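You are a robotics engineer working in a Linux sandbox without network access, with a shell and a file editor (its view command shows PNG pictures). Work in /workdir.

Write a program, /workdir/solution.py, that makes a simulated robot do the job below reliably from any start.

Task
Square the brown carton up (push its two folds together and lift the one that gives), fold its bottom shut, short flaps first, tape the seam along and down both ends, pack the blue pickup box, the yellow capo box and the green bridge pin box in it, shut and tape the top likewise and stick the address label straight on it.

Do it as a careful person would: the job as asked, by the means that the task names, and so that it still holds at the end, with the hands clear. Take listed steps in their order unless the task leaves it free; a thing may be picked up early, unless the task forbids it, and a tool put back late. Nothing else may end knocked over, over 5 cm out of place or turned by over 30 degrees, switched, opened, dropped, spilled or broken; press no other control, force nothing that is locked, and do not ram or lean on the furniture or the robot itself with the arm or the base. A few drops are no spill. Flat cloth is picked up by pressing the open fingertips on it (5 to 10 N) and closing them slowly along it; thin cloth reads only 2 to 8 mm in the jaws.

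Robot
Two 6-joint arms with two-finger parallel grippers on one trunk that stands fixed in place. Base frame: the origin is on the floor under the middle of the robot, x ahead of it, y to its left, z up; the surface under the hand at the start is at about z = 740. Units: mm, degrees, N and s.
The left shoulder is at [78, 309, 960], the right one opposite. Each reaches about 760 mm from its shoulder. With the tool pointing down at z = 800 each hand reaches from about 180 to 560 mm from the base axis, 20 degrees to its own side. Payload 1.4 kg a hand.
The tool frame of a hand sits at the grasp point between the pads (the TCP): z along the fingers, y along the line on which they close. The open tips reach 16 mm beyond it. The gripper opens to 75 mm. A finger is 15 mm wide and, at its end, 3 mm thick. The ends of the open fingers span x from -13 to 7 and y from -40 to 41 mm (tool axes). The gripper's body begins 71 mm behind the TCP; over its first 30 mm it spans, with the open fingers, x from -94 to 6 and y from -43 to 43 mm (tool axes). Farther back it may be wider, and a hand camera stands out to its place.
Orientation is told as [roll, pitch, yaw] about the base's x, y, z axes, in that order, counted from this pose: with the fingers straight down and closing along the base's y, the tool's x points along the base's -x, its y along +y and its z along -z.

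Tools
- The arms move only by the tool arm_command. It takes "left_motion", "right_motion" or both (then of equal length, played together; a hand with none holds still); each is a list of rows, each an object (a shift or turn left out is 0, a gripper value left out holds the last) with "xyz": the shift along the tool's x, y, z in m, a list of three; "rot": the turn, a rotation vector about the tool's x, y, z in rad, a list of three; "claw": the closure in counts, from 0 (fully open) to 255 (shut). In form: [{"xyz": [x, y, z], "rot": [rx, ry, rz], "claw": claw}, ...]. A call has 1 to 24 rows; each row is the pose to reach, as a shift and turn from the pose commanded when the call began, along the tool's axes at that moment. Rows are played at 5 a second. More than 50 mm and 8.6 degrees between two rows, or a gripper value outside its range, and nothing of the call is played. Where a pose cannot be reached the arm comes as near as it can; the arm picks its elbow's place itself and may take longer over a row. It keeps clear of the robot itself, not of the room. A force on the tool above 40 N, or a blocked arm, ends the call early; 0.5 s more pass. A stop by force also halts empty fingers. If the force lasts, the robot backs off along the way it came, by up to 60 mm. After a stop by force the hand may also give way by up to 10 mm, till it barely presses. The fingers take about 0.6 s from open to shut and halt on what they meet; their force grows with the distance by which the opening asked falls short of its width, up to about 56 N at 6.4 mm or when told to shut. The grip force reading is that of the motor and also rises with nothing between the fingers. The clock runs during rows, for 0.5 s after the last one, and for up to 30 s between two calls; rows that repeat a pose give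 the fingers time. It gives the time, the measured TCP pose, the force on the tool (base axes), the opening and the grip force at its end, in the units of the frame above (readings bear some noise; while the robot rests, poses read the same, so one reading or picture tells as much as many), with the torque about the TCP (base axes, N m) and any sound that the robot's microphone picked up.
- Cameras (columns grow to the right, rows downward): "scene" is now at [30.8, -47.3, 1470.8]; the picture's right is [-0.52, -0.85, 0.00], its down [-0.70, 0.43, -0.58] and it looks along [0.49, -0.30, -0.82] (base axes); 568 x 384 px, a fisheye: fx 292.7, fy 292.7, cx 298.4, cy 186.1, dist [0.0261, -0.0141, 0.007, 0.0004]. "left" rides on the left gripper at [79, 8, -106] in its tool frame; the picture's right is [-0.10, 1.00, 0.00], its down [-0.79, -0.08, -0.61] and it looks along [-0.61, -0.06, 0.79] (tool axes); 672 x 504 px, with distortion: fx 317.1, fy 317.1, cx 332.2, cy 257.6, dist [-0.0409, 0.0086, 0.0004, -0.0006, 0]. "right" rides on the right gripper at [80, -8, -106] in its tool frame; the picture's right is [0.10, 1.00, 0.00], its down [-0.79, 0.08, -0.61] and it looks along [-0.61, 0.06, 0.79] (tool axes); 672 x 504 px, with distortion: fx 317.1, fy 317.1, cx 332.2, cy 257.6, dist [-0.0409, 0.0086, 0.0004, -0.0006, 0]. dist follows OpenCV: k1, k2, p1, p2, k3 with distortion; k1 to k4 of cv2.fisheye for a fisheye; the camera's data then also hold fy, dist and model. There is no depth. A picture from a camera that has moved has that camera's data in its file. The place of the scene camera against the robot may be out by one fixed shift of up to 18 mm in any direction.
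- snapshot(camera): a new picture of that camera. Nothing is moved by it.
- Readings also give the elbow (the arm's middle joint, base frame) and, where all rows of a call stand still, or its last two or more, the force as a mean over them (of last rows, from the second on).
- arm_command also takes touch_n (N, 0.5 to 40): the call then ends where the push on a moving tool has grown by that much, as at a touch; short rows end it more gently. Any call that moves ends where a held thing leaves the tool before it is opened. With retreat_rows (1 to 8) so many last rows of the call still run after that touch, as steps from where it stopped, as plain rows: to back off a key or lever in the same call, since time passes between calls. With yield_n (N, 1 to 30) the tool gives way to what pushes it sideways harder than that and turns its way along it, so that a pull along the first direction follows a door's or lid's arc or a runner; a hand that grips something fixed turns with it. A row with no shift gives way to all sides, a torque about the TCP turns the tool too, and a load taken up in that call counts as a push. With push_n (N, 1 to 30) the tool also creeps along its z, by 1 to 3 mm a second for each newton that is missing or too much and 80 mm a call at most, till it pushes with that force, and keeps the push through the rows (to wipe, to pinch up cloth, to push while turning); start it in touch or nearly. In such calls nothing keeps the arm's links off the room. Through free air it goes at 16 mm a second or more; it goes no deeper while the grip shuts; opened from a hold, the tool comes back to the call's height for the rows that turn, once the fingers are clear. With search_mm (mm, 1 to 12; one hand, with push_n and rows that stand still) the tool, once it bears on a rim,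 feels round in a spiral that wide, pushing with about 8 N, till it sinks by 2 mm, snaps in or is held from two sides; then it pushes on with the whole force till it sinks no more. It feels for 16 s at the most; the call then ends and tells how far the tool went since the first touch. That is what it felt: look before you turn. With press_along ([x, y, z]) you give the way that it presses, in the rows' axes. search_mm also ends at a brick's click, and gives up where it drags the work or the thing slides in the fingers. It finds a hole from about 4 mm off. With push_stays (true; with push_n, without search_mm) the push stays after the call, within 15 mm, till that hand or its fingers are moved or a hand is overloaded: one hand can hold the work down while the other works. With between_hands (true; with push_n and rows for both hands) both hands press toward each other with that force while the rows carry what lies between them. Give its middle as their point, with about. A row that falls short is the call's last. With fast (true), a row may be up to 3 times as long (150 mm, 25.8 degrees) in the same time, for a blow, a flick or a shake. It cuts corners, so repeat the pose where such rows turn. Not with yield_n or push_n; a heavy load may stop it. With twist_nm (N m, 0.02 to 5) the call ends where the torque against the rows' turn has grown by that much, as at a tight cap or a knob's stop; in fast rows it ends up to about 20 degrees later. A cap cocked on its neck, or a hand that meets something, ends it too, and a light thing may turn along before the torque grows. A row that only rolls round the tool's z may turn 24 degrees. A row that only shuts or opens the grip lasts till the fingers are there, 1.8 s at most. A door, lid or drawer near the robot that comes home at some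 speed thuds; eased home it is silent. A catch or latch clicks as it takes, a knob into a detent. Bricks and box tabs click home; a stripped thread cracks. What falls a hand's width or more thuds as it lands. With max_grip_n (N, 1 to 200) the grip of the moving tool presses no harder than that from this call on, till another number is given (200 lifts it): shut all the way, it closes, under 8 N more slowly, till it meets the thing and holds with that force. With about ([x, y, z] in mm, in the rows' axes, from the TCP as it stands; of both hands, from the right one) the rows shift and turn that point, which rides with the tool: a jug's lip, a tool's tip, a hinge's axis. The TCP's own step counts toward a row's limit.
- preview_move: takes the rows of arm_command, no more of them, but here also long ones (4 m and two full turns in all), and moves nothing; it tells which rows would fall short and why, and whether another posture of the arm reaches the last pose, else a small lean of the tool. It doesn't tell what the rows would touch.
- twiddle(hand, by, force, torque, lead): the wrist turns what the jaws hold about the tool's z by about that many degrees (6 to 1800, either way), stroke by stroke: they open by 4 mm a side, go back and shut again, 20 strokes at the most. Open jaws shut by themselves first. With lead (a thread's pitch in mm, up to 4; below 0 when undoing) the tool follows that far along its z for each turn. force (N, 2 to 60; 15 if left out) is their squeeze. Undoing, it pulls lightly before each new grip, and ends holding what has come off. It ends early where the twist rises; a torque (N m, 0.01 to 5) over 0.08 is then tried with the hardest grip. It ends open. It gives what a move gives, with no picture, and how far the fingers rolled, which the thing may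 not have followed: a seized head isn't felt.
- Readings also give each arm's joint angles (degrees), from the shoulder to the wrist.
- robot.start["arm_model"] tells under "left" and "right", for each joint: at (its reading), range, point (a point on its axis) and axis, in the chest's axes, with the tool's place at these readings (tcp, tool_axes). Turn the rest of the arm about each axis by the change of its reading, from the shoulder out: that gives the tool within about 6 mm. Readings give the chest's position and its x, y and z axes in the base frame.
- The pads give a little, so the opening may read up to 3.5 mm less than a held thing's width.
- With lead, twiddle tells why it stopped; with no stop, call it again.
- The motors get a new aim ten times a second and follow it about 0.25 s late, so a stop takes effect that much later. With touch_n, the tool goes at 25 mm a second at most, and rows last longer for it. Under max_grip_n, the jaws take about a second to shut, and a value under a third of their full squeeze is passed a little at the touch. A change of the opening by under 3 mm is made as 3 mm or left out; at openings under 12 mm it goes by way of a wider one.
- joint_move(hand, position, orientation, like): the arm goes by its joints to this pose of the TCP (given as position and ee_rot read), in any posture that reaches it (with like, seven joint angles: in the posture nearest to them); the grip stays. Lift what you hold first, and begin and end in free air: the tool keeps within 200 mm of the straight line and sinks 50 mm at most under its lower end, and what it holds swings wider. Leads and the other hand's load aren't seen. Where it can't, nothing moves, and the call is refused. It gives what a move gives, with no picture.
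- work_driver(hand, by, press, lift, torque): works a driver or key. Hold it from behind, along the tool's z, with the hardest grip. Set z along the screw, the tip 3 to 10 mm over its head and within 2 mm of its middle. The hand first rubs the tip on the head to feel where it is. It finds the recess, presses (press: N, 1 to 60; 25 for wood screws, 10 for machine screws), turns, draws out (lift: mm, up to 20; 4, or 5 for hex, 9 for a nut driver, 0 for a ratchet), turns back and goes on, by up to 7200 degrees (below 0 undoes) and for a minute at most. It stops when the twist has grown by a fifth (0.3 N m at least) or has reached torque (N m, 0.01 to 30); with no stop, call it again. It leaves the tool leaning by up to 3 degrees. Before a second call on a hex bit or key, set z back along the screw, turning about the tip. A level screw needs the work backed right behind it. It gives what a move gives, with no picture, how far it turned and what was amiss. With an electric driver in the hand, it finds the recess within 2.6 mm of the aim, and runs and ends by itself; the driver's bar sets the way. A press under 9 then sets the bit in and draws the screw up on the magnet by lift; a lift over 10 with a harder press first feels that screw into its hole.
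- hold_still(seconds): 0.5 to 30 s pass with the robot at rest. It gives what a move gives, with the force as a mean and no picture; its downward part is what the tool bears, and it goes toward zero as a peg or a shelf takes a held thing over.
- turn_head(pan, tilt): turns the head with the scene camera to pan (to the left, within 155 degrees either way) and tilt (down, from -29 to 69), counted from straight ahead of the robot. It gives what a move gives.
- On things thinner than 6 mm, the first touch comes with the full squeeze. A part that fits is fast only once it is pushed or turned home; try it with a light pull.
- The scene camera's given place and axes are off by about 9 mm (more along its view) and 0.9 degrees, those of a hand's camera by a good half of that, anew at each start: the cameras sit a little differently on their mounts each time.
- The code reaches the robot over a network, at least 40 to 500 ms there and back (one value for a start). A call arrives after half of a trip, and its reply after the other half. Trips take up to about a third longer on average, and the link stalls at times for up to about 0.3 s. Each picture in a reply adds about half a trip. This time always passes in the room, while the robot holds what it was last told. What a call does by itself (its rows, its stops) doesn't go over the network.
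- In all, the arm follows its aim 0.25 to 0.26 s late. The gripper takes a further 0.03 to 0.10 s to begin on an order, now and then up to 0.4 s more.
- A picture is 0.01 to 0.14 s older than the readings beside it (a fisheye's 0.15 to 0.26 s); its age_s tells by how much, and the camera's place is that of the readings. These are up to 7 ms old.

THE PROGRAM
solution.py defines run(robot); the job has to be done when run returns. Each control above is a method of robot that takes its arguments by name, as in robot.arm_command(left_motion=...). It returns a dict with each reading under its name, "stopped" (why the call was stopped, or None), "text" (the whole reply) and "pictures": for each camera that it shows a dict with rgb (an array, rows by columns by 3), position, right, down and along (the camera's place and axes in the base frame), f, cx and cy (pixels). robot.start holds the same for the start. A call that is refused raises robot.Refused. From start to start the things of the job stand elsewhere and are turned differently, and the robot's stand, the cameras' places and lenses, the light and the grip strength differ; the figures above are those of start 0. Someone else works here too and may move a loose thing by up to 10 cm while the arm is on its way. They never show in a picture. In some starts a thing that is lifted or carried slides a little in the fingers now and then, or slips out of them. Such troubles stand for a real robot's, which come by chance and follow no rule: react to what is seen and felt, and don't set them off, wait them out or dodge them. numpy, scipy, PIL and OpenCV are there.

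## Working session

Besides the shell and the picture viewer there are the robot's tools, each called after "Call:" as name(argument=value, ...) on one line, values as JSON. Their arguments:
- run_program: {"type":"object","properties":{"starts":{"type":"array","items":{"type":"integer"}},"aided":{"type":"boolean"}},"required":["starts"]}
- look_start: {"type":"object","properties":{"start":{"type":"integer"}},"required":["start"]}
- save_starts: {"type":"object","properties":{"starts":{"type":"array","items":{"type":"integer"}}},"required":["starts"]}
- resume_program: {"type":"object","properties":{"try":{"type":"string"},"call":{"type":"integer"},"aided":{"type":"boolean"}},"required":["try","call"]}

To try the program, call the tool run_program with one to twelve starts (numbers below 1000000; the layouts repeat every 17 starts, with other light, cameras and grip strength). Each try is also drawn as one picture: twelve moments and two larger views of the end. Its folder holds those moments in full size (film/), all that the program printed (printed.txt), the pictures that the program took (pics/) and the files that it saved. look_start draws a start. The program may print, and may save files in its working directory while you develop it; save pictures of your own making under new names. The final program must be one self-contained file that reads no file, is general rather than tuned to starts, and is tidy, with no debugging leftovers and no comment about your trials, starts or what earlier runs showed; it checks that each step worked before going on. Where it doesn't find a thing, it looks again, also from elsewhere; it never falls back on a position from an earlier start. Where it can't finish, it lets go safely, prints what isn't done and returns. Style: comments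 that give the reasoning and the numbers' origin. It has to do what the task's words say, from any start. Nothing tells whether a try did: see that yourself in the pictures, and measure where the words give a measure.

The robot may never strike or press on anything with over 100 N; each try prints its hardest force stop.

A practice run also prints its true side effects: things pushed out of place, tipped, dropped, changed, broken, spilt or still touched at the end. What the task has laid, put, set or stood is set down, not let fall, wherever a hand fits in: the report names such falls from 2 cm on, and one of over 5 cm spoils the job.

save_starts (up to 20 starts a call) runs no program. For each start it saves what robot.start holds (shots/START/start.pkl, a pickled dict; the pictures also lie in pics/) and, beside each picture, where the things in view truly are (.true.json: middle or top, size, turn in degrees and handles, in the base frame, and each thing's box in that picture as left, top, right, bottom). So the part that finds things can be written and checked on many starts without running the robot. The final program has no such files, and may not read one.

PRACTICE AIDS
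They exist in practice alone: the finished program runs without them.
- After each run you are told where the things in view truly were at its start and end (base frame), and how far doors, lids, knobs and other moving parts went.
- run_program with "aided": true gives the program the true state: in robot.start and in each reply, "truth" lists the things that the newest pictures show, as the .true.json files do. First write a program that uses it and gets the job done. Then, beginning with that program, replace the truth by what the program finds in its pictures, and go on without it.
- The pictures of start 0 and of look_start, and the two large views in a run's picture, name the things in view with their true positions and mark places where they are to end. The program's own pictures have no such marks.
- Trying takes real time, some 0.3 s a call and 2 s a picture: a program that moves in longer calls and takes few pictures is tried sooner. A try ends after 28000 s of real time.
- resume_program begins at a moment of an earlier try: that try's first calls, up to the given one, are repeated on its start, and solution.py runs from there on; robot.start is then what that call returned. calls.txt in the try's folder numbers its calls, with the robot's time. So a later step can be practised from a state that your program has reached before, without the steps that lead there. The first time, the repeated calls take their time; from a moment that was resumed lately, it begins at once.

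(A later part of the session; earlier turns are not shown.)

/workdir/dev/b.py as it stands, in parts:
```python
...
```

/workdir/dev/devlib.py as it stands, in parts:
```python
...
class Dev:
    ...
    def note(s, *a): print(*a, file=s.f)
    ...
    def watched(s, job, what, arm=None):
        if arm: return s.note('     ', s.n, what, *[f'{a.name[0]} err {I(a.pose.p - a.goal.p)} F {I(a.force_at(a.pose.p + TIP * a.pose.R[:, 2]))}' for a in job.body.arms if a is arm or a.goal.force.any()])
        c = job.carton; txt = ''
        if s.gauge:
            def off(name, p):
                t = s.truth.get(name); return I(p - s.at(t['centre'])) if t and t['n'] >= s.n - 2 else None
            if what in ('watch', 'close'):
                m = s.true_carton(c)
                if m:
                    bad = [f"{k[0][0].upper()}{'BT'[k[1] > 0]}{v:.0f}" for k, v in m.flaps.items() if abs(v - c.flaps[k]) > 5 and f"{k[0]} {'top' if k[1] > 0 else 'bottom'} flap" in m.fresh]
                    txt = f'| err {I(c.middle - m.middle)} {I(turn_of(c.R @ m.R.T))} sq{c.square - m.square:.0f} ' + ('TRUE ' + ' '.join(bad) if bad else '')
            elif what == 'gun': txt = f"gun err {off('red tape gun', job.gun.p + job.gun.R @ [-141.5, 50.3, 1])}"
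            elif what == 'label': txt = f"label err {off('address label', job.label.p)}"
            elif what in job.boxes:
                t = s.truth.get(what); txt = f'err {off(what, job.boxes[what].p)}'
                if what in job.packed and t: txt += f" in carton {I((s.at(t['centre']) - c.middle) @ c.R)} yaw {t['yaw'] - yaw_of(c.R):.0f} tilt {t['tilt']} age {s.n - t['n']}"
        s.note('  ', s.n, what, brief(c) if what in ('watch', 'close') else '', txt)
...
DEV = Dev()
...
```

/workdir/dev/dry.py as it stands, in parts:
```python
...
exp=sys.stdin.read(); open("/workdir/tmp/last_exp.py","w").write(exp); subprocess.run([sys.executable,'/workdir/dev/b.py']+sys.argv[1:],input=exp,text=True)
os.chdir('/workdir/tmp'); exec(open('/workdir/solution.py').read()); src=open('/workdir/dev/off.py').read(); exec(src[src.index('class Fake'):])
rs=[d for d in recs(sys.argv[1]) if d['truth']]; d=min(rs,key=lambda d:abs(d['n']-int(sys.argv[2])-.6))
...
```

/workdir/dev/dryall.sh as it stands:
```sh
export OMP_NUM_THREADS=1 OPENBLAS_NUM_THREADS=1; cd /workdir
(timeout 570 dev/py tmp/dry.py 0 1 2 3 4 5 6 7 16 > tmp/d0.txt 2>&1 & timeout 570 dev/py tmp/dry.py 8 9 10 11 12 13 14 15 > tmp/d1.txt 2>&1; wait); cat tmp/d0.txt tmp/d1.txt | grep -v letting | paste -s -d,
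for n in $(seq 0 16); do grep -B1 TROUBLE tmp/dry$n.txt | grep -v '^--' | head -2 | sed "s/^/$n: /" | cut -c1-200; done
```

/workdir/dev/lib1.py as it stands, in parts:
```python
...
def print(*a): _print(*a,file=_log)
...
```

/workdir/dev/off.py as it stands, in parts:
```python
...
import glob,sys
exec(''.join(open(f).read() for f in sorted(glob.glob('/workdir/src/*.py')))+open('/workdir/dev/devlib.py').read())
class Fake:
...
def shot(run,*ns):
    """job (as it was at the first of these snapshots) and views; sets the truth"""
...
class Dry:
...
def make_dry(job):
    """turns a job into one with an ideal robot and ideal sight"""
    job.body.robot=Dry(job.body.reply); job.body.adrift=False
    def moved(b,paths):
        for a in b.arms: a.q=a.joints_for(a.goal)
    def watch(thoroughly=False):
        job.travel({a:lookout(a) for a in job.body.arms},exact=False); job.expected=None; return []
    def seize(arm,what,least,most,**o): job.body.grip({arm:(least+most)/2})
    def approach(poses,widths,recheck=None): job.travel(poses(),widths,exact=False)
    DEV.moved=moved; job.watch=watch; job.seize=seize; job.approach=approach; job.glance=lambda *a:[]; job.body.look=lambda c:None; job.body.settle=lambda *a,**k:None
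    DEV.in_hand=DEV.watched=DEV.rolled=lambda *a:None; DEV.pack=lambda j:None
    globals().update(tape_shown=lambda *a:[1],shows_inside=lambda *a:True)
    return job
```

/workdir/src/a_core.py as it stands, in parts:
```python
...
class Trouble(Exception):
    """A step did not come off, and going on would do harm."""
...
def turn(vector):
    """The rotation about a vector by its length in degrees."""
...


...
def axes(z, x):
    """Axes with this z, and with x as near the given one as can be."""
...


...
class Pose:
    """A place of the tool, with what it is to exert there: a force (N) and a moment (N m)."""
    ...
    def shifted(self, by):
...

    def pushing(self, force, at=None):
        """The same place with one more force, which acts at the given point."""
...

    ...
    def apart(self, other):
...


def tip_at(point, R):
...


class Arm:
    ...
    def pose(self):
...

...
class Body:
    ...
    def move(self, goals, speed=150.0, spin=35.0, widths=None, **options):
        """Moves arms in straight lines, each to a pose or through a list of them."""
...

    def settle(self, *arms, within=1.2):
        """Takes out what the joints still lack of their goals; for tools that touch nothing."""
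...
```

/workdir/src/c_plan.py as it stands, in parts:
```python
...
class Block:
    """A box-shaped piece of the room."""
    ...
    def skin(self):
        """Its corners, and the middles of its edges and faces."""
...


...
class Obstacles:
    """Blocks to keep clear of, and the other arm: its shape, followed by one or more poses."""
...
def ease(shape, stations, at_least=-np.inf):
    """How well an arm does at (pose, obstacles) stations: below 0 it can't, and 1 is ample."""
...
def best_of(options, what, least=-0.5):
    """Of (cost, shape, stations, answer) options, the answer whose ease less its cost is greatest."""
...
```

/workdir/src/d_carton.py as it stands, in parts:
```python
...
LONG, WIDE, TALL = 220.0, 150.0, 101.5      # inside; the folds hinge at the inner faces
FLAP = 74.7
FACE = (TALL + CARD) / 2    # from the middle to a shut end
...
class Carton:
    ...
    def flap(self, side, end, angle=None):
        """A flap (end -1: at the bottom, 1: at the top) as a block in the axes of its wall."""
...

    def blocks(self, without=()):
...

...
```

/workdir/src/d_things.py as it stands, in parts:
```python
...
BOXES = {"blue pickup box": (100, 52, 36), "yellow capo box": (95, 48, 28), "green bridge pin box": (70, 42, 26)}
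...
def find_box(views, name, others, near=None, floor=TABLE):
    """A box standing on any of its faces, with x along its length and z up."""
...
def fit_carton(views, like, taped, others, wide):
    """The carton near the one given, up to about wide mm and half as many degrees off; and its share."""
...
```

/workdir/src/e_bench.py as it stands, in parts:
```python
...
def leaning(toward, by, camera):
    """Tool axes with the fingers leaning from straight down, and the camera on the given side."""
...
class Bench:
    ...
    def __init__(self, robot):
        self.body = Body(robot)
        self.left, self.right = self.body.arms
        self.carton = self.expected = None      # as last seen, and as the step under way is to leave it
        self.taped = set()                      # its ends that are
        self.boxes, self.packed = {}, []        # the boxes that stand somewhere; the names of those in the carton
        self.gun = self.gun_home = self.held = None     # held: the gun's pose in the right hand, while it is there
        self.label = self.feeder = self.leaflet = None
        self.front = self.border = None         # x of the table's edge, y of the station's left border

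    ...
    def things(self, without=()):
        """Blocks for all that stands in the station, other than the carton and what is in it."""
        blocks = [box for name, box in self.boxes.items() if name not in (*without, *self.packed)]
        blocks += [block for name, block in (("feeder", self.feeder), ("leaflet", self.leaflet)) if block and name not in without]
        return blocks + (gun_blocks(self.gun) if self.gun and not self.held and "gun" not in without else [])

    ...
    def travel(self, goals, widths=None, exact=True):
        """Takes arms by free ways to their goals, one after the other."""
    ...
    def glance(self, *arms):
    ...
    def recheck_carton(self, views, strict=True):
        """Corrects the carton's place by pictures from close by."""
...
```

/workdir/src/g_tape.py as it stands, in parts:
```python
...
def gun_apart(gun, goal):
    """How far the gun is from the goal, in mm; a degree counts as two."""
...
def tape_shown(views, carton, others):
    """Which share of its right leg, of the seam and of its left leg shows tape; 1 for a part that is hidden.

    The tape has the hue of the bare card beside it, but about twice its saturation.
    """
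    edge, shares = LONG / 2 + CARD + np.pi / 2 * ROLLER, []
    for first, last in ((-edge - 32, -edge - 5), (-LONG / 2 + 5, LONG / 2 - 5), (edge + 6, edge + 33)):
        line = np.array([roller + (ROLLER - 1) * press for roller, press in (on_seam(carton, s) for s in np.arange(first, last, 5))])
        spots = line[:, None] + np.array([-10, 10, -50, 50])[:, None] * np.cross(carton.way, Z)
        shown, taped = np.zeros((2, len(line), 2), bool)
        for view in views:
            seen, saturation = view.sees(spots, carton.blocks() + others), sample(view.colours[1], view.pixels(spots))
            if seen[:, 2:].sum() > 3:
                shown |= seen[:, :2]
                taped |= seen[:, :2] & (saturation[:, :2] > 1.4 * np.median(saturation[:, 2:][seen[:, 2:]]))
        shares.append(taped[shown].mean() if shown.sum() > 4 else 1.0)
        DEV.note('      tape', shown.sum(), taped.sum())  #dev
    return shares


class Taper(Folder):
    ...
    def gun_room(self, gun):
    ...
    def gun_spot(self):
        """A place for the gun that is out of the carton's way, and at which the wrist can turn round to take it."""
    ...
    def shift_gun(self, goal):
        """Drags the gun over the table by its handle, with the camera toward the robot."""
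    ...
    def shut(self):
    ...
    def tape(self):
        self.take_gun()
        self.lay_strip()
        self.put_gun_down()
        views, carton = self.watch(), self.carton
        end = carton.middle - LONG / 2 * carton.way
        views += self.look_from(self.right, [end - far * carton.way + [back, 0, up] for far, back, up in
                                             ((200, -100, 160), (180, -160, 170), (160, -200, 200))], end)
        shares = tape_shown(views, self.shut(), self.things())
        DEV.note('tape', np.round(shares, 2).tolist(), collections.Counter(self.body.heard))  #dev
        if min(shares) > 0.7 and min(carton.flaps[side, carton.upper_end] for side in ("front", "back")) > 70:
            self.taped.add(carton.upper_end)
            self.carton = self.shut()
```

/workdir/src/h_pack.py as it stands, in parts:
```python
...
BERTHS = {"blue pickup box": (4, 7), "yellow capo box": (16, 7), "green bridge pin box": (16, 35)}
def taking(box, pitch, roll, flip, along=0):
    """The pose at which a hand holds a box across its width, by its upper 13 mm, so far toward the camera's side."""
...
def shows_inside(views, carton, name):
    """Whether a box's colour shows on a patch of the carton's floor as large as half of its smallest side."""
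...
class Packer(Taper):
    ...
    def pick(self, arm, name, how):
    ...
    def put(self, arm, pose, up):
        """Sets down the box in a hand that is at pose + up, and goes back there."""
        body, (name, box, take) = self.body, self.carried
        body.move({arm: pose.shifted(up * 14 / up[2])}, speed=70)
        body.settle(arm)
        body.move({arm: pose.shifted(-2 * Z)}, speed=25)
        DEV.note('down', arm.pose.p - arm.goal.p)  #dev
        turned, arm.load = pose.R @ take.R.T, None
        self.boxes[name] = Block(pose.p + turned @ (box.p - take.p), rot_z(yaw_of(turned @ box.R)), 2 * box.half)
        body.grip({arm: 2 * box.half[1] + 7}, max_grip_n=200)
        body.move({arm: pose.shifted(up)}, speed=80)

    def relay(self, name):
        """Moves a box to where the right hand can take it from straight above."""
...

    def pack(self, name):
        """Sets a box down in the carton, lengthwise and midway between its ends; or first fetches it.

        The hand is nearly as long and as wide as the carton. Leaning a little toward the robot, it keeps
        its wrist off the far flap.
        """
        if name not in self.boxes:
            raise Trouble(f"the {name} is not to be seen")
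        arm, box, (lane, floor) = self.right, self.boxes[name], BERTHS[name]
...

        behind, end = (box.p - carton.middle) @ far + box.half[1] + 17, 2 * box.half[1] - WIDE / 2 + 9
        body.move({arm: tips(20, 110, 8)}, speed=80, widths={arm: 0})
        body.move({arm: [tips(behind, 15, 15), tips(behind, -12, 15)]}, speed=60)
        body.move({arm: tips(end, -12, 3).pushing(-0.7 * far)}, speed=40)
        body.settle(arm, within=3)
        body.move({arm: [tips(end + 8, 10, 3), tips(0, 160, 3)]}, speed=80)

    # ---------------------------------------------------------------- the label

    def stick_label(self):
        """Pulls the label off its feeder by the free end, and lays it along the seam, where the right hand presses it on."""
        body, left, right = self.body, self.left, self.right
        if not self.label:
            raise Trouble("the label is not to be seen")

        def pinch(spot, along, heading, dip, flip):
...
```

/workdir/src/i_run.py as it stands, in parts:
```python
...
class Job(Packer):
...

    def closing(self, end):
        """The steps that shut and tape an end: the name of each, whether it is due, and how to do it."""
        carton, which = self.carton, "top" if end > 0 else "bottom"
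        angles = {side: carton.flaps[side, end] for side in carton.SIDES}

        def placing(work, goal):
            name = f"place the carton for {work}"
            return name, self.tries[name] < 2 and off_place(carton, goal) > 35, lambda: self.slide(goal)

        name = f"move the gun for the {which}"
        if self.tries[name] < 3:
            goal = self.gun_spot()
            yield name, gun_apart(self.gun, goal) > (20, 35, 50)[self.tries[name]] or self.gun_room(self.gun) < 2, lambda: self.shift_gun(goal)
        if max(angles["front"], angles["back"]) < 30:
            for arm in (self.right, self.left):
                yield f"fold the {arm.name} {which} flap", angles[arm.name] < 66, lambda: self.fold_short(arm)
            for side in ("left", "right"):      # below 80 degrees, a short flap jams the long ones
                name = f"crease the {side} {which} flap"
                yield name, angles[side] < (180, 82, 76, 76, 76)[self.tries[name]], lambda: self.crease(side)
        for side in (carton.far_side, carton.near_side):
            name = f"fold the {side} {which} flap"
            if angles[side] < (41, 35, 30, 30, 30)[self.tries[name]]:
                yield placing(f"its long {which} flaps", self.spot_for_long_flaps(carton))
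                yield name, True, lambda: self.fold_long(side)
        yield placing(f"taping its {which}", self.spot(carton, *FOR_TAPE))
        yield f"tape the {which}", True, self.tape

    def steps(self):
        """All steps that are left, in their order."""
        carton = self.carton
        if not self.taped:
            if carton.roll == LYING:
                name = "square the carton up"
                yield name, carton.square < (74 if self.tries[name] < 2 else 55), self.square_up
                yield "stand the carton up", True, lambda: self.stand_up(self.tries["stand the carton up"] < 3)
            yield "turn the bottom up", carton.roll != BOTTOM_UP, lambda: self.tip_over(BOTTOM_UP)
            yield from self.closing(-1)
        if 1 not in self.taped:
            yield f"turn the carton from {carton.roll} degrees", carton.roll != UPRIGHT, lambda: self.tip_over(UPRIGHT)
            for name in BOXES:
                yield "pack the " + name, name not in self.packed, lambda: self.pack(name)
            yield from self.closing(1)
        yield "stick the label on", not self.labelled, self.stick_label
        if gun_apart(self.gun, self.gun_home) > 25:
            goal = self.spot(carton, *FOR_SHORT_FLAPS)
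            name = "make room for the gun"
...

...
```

```bash
cd /workdir; python3 - <<'E'
def sub(f,a,b,n=1):
    s=open(f).read(); assert s.count(a)>=1,(f,a); open(f,'w').write(s.replace(a,b,n))
g='src/g_tape.py'
sub(g,'The tape has the hue of the bare card beside it, but about twice its saturation.','The tape has the hue of the bare card beside it, but twice its saturation; seen very slantwise, 1.25 times.')
sub(g,'np.array([-10, 10, -50, 50])','np.array([-12, 0, 12, -50, 50])')
sub(g,'''        shown, taped = np.zeros((2, len(line), 2), bool)''','''        shown, taped = np.zeros((2, len(line)), bool)''')
sub(g,'''            if seen[:, 2:].sum() > 3:
                shown |= seen[:, :2]
                taped |= seen[:, :2] & (saturation[:, :2] > 1.4 * np.median(saturation[:, 2:][seen[:, 2:]]))
        shares.append(taped[shown].mean() if shown.sum() > 4 else 1.0)''','''            if seen[:, 3:].sum() > 3:
                shown |= seen[:, :3].all(1)
                taped |= seen[:, :3].all(1) & (saturation[:, :3].mean(1) > 1.14 * np.median(saturation[:, 3:][seen[:, 3:]]))
        shares.append(taped[shown].mean() if shown.sum() > 2 else 1.0)''')
sub(g,'((200, -100, 160), (180, -160, 170), (160, -200, 200))','((230, -40, 150), (200, -100, 160), (180, -160, 170), (160, -200, 200))')

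h='src/h_pack.py'
s=open(h).read()
i=s.index('    def pack(self, name):'); j=s.index('    # ---------------------------------------------------------------- the label')
s=s[:i]+'''    def contents(self):
        """The boxes in the carton."""
        carton = self.carton
        return {name: Block(carton.middle + carton.R @ box.p, carton.R @ box.R, 2 * box.half) for name, box in self.packed.items()}

    def behind_seam(self, box):
        """How far the middle of a box, and its farthest corner, lie behind the seam."""
        depths = (box.skin() - self.carton.middle) @ np.cross(self.carton.way, Z)
        return depths.mean(), depths.max()

    def over_carton(self):
        """The right hand's pose for looking into the carton, with the camera toward its right end."""
        return tip_at(self.carton.middle + 150 * Z, leaning(np.cross(self.carton.way, Z), 3, -self.carton.way))

    def look_inside(self, name, near):
        """Finds a box in the carton, and counts it as packed if it is there."""
        self.travel({self.right: self.over_carton()}, {self.right: 0}, exact=False)
        views = self.glance(self.right)
        self.recheck_carton(views, False)
        carton, others = self.carton, [box for other, box in self.contents().items() if other != name]
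        box = find_box(views, name, carton.blocks() + others, near, near.p[2] - near.half[2])
        self.packed.pop(name, None)
        if not box or (abs((box.p - carton.middle) @ carton.R) > [LONG / 2, TALL / 2, WIDE / 2]).any():
            box = near if shows_inside(views, carton, name) else None
        if box:
            self.packed[name] = Block((box.p - carton.middle) @ carton.R, carton.R.T @ box.R, 2 * box.half)
            self.boxes.pop(name, None)
        DEV.watched(self, name)  #dev

    def pack(self, name):
        """Sets a box down in the carton, lengthwise and midway between its ends; or first fetches it.

        The hand is nearly as long and as wide as the carton. Leaning a little toward the robot, it keeps
        its wrist off the far flap.
        """
        arm, box, (lane, floor) = self.right, self.boxes.get(name), BERTHS[name]
        if not box or (abs((box.p - self.carton.middle) @ self.carton.R) < [LONG / 2, TALL, WIDE / 2]).all():
            # It has slipped from the hand, maybe into the carton.
            self.look_inside(name, box or Block(self.carton.middle - 30 * Z, axes(Z, self.carton.way), BOXES[name]))
            if name not in self.packed:
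                raise Trouble(f"the {name} is not to be seen")
            return

        def berth(how, lean, sense, lane):
            """The hand's pose with the box in place, and the way up from there."""
            way, far, tilt = self.carton.way, np.cross(self.carton.way, Z), turn(-lean * self.carton.way)
            edge = self.carton.middle + (lane - box.half[1]) * far + (floor - FACE) * Z
            tilted = Block(edge + tilt @ (box.half[1] * far + box.half[2] * Z), tilt @ axes(Z, sense * way), 2 * box.half)
            return taking(tilted, *how), (TALL + FLAP + 25 - floor) * Z + (1.4 * lean - lane) * far

        shape, around, options = self.shape(arm, 2 * box.half[1] + 7), self.around(without=[name]), []
        inside = Obstacles([*self.carton.blocks(), *self.contents().values()])
        for pitch, flip, lean, along, sense, aside in itertools.product((8, 0), (0, 180), (3, 7, 11), (0, 3, -3), (1, -1), (0, 4)):
            way = ((pitch, 0, flip, 2 * pitch - 4 + along), lean, sense, lane + aside)
            put, up = berth(*way)
            options.append((lean / 100 + abs(along) / 50 + aside / 50, shape, [(taking(box, *way[0]).shifted(h * Z), around) for h in (0, 55)] +
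                            [(put.shifted(t * up), inside) for t in (0, 1, 0.3, 0.6)], way))
        if max(ease(shape, stations[:2], -0.25) for _, _, stations, _ in options[::4]) <= -0.25:
            return self.relay(name)
        way = best_of(options, "pack the " + name, -1.5)
        self.pick(arm, name, way[0])
        self.approach(lambda: {arm: Pose.shifted(*berth(*way))}, None)
        self.put(arm, *berth(*way))
        self.look_inside(name, self.boxes[name])

    def shove(self, name):
        """Pushes a box in the carton against its near wall, and 4 mm on, for the arm's give."""
        body, arm, way = self.body, self.right, self.carton.way
        self.look_inside(name, self.contents()[name])
        if name not in self.packed:
            return
        box, far = self.contents()[name], np.cross(way, Z)
        middle, back = self.behind_seam(box)
        behind, end = min(back + 17, 52), 2 * box.half[1] - WIDE / 2 + 4

        def tips(w, up):
            lean = np.interp(w, (-10, 47), (3, 15))     # so the hand's body keeps to the middle
            return tip_at(self.carton.middle + w * far + 4 * way + (box.p[2] + box.half[2] + up - self.carton.middle[2]) * Z, leaning(far, lean, -way))

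        body.move({arm: [Pose(tips(0.45 * behind, 110).p, tips(0.45 * behind, 0).R), tips(behind, 15), tips(behind, -12)]}, speed=60)
        body.move({arm: [tips((behind + end) / 2, -12).pushing(-0.4 * far), tips(end, -12).pushing(-0.7 * far)]}, speed=40)
        body.settle(arm, within=3)
        body.move({arm: [tips(end + 8, 10), tips(0, 160)]}, speed=80)
        self.look_inside(name, Block(box.p + (box.half[1] - WIDE / 2 + 2 - middle) * far, box.R, 2 * box.half))

'''+s[j:]
open(h,'w').write(s)
sub(h,'''        body.move({arm: pose.shifted(up * 14 / up[2])}, speed=70)
        body.settle(arm)
''','''        body.move({arm: pose.shifted(up * 14 / up[2])}, speed=70)
        DEV.note('above', arm.pose.p - arm.goal.p)  #dev
        if arm.pose.apart(arm.goal)[0] > 14:
            body.move({arm: pose.shifted(up)}, speed=70)
            raise Trouble(f"something is in the way of the {name}")
        body.settle(arm, within=2)
''')
sub('src/e_bench.py','''self.boxes, self.packed = {}, []        # the boxes that stand somewhere; the names of those in the carton''','''self.boxes, self.packed = {}, {}        # the boxes on the table; those in the carton, in its axes''')
sub('src/e_bench.py','if name not in (*without, *self.packed)]','if name not in without]')
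i='src/i_run.py'
sub(i,'''        name = f"move the gun for the {which}"
        if self.tries[name] < 3:
            goal = self.gun_spot()
            yield name, gun_apart(self.gun, goal) > (20, 35, 50)[self.tries[name]] or self.gun_room(self.gun) < 2, lambda: self.shift_gun(goal)
''','''        yield from self.parking(which)
''')
sub(i,'''    def closing(self, end):''','''    def parking(self, which):
        name = f"move the gun for the {which}"
        if self.tries[name] < 3:
            goal = self.gun_spot()
            yield name, gun_apart(self.gun, goal) > (20, 35, 50)[self.tries[name]] or self.gun_room(self.gun) < 2, lambda: self.shift_gun(goal)

    def closing(self, end):''')
sub(i,'''                name = "square the carton up"
''','''                yield from self.parking("bottom")
                name = "square the carton up"
''')
sub(i,'''                yield "pack the " + name, name not in self.packed, lambda: self.pack(name)
''','''                yield "pack the " + name, name not in self.packed, lambda: self.pack(name)
                if len(self.packed) == 1 and self.tries["make room"] < 3:
                    yield "make room", self.behind_seam(self.contents()[name])[1] > -19, lambda: self.shove(name)
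''')
d='dev/devlib.py'
sub(d,'''            elif what in job.boxes:
                t = s.truth.get(what); txt = f'err {off(what, job.boxes[what].p)}'
''','''            elif what in job.boxes or what in job.packed:
                t = s.truth.get(what); txt = f'err {off(what, {**job.boxes, **job.contents()}[what].p)}'
''')
sub('dev/off.py',"    DEV.moved=moved;","    def look_inside(name,near):\n        job.travel({job.right:job.over_carton()},{job.right:0},exact=False); c=job.carton; job.boxes.pop(name,None); job.packed[name]=Block((near.p-c.middle)@c.R,c.R.T@near.R,2*near.half)\n    job.packed=dict(job.packed); job.look_inside=look_inside\n    DEV.moved=moved;")
E
cat > tmp/t3.py <<'E'
from off import *
job,views=shot('091_start2',441,442,443,445)
c=job.shut(); c,s=fit_carton(views,c,{-1},job.things(),6); print(tape_shown(views,c,job.things()))
job,views=shot('091_start2',552,553)
print(job.right.pose.R[:,0], job.carton.way); c=job.carton; n='blue pickup box'; near=job.boxes[n]; far=np.cross(c.way,Z)
for d in (-38,-50,0):
    b=find_box(views,n,c.blocks(),Block(near.p+d*far,near.R,2*near.half),near.p[2]-near.half[2]); print(b and job.behind_seam(b))
print(fit_carton(views,c,{-1},[],6)[1])
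E
dev/py tmp/t3.py; grep -h 'choose pack' runs/091_start2/log.txt tmp/dry{0,1,4,7,10}.txt | cut -c1-150
```

```text
      tape 6 6
      tape 42 42
      tape 6 6
[np.float64(1.0), np.float64(1.0), np.float64(1.0)]
[ 0. -1. -0.] [-0.  1. -0.]
box blue pickup box [100.  52.  36.] [ 385.6 -223.5   92.8   -3. ] 0.8
(np.float64(-33.02715504408293), np.float64(-6.512735784439648))
box blue pickup box [100.  52.  36.] [ 385.5 -223.4   92.8   -3.1] 0.8
(np.float64(-33.045641840876975), np.float64(-6.531226295886218))
box blue pickup box [100.  52.  36.] [ 425.9 -221.8   92.9   -1.1] 0.15
box blue pickup box (100, 52, 36) [ 385.6 -223.5   92.8   -3. ] 0.8
(np.float64(-33.02253103835374), np.float64(-6.510590829444964))
0.8309859154929577
choose pack the blue pickup box -14.14 [3, 1] station 0/6 room -28 q[55 73 36 64 86 146] gap 26 to 0 [600 0 540] by [-8 30 16 0]
choose pack the blue pickup box -0.07 [3, 1] station 4/6 room 40 q[21 27 102 48 91 -75] gap -4 to 12 [345 -227 881] by [-80 62 -62 0]
choose pack the yellow capo box -16.45 [3, 1] station 1/6 room -33 q[205 149 206 121 210 146] gap -78 to 1 [20 0 790] by 8 deck -89
choose pack the yellow capo box 0.42 [11, 1] 
choose pack the yellow capo box 0.4 [11, -1] 
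choose pack the green bridge pin box -25.71 [3, 1] station 1/6 room -51 q[223 168 224 139 228 165] gap -89 to 1 [20 0 790] by 10 deck -101
choose pack the green bridge pin box 0.85 [11, 1] 
choose pack the blue pickup box 0.17 [3, -1] station 2/6 room 26 q[5 32 110 35 89 92] gap -3 to 8 [493 -212 881] by 2
choose pack the yellow capo box -17.81 [3, 1] station 1/6 room -36 q[203 148 205 119 208 154] gap -86 to 1 [20 0 790] by 8 deck -91
choose pack the yellow capo box 0.25 [11, 1] station 2/6 room 28 q[3 31 118 22 81 90] gap -2 to 8 [493 -212 881] by 2
choose pack the green bridge pin box -16.72 [3, 1] station 0/6 room -33 q[39 51 84 39 93 -151] gap 14 to 0 [600 0 540] by [-8 24 16 0]
choose pack the green bridge pin box 1.0 [11, 1] 
choose pack the blue pickup box -0.2 [3, 1] station 0/6 room 41 q[68 46 86 47 91 -20] gap -5 to 1 [20 0 790] by [7 62 -62 0] deck 1
choose pack the yellow capo box 0.24 [11, -1] station 2/6 room 33 q[3 31 117 21 82 85] gap -2 to 8 [493 -212 881] by 2
choose pack the green bridge pin box -1.17 [3, 1] station 0/6 room -2 q[54 59 67 49 98 -120] gap 14 to 0 [600 0 540] by [-8 24 16 0]
choose pack the green bridge pin box 1.0 [11, 1] 
choose pack the blue pickup box -25.62 [3, 1] station 1/6 room -51 q[224 169 226 139 228 167] gap -98 to 1 [20 0 790] by 10 deck -101
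choose pack the blue pickup box 0.17 [3, 1] station 2/6 room 34 q[4 29 116 32 89 84] gap -3 to 8 [469 -213 881] by 2
choose pack the yellow capo box -5.8 [3, 1] station 0/6 room -12 q[62 62 59 53 95 -130] gap 17 to 0 [600 0 540] by [-8 28 16 0]
choose pack the yellow capo box 0.24 [11, -1] station 2/6 room 36 q[3 28 123 18 80 82] gap -2 to 8 [469 -213 881] by 2
choose pack the green bridge pin box -19.61 [3, 1] station 1/6 room -39 q[212 157 214 127 216 155] gap -85 to 1 [20 0 790] by 10 deck -88
choose pack the green bridge pin box 1.0 [11, 1] 
choose pack the blue pickup box -10.82 [3, 1] station 0/6 room -22 q[49 61 61 52 87 140] gap 26 to 0 [600 0 540] by [-8 30 16 0]
choose pack the blue pickup box 0.17 [3, -1] station 2/6 room 32 q[5 36 103 37 92 86] gap -3 to 8 [517 -208 881] by 2
choose pack the yellow capo box -21.82 [3, 1] station 1/6 room -44 q[216 159 217 131 222 160] gap -88 to 1 [20 0 790] by 10 deck -89
choose pack the yellow capo box 0.25 [11, -1] station 2/6 room 33 q[4 35 111 24 83 85] gap -2 to 8 [517 -208 881] by 2
choose pack the green bridge pin box -24.44 [3, 1] station 1/6 room -49 q[221 164 222 136 227 165] gap -94 to 1 [20 0 790] by 10 deck -95
choose pack the green bridge pin box 1.0 [11, 1] 
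choose pack the blue pickup box 0.17 [3, -1] station 2/6 room 29 q[5 33 107 33 88 89] gap -3 to 8 [517 -208 881] by 2
choose pack the yellow capo box -21.42 [3, 1] station 1/6 room -43 q[213 158 216 125 217 161] gap -85 to 1 [20 0 790] by 10 deck -90
choose pack the yellow capo box 0.26 [11, 1] station 2/6 room 30 q[3 32 115 20 79 88] gap -2 to 8 [517 -208 881] by 2
choose pack the green bridge pin box -23.81 [3, 1] station 1/6 room -48 q[218 163 220 130 221 166] gap -90 to 1 [20 0 790] by 10 deck -95
choose pack the green bridge pin box 1.0 [11, 1] 
```

```bash
cd /workdir; python3 - <<'E'
def sub(f,a,b,n=1):
    s=open(f).read(); assert s.count(a)>=1,(f,a); open(f,'w').write(s.replace(a,b,n))
h='src/h_pack.py'
sub(h,'''        if max(ease(shape, stations[:2], -0.25) for _, _, stations, _ in options[::4]) <= -0.25:
            return self.relay(name)
        way = best_of(options, "pack the " + name, -1.5)
''','''        try:
            way = best_of(options, "pack the " + name, -0.25 if choosy else -1.2)
        except Unreachable:
            return self.relay(name)
''')
sub(h,'def pack(self, name):','def pack(self, name, choosy):')
sub('src/i_run.py','lambda: self.pack(name)','lambda: self.pack(name, self.tries["pack the " + name] < 2)')
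E
bash dev/dryall.sh
```

```text
0 None 36 3707,1 None 37 3630,2 None 35 3702,3 None 35 3804,4 None 95 3813,5 None 53 3768,6 None 32 3605,7 None 35 3811,16 None 40 3683,8 None 41 3756,9 None 58 3870,10 None 33 3516,11 None 49 3683,12 None 42 3670,13 None 65 3819,14 None 39 3698,15 None 39 3563
```

```bash
cd /workdir; python3 dev/b.py < /dev/null; grep '^==' tmp/dry4.txt | cut -c1-70 | head -50 | paste - -
```

```text
== move the gun for the bottom #1 (1 s) [367 -97 748] y-89 r0 sq2 	== square the carton up #1 (2 s) [367 -97 748] y-89 r0 sq2 
== stand the carton up #1 (4 s) [368 -114 820] y-89 r0 sq85 	== stand the carton up #2 (6 s) [418 -154 818] y-108 r0 sq85 
== fold the right bottom flap #1 (8 s) [393 -169 865] y-88 r270 sq85 	== fold the left bottom flap #1 (10 s) [393 -164 865] y-88 r270 sq89 
== crease the left bottom flap #1 (15 s) [465 -212 865] y-84 r270 sq89	== crease the right bottom flap #1 (16 s) [465 -212 865] y-84 r270 sq8
== fold the back bottom flap #1 (18 s) [465 -212 865] y-84 r270 sq89 	== fold the front bottom flap #1 (21 s) [465 -212 865] y-84 r270 sq89 
== move the gun for the bottom #2 (23 s) [405 -185 865] y-61 r270 sq89	== tape the bottom #1 (26 s) [405 -185 865] y-61 r270 sq89 
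== turn the carton from 270 degrees #1 (31 s) [405 -185 865] y-61 r270	== turn the carton from 180 degrees #1 (31 s) [393 -225 818] y-71 r180
== pack the blue pickup box #1 (32 s) [393 -225 792] y-82 r90 sq89 	== pack the blue pickup box #2 (33 s) [393 -225 792] y-82 r90 sq89 
== make room #1 (34 s) [393 -225 792] y-82 r90 sq89 	== pack the yellow capo box #1 (34 s) [393 -225 792] y-82 r90 sq89 
== pack the yellow capo box #2 (35 s) [393 -225 792] y-82 r90 sq89 	== pack the green bridge pin box #1 (36 s) [393 -225 792] y-82 r90 sq8
== pack the green bridge pin box #2 (38 s) [393 -225 792] y-82 r90 sq8	== move the gun for the top #1 (43 s) [393 -225 792] y-82 r90 sq89 
== fold the right top flap #1 (48 s) [393 -225 792] y-82 r90 sq89 	== fold the left top flap #1 (53 s) [417 -161 792] y-88 r90 sq89 
== crease the left top flap #1 (62 s) [393 -246 792] y-97 r90 sq89 	== crease the right top flap #1 (66 s) [393 -246 792] y-97 r90 sq89 
== fold the front top flap #1 (74 s) [393 -246 792] y-97 r90 sq89 	== fold the back top flap #1 (81 s) [393 -246 792] y-97 r90 sq89 
== tape the top #1 (86 s) [381 -215 792] y-65 r90 sq89 	== stick the label on #1 (93 s) [381 -215 792] y-65 r90 sq89 
== put the gun back #1 (95 s) [381 -215 792] y-65 r90 sq89 	
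```

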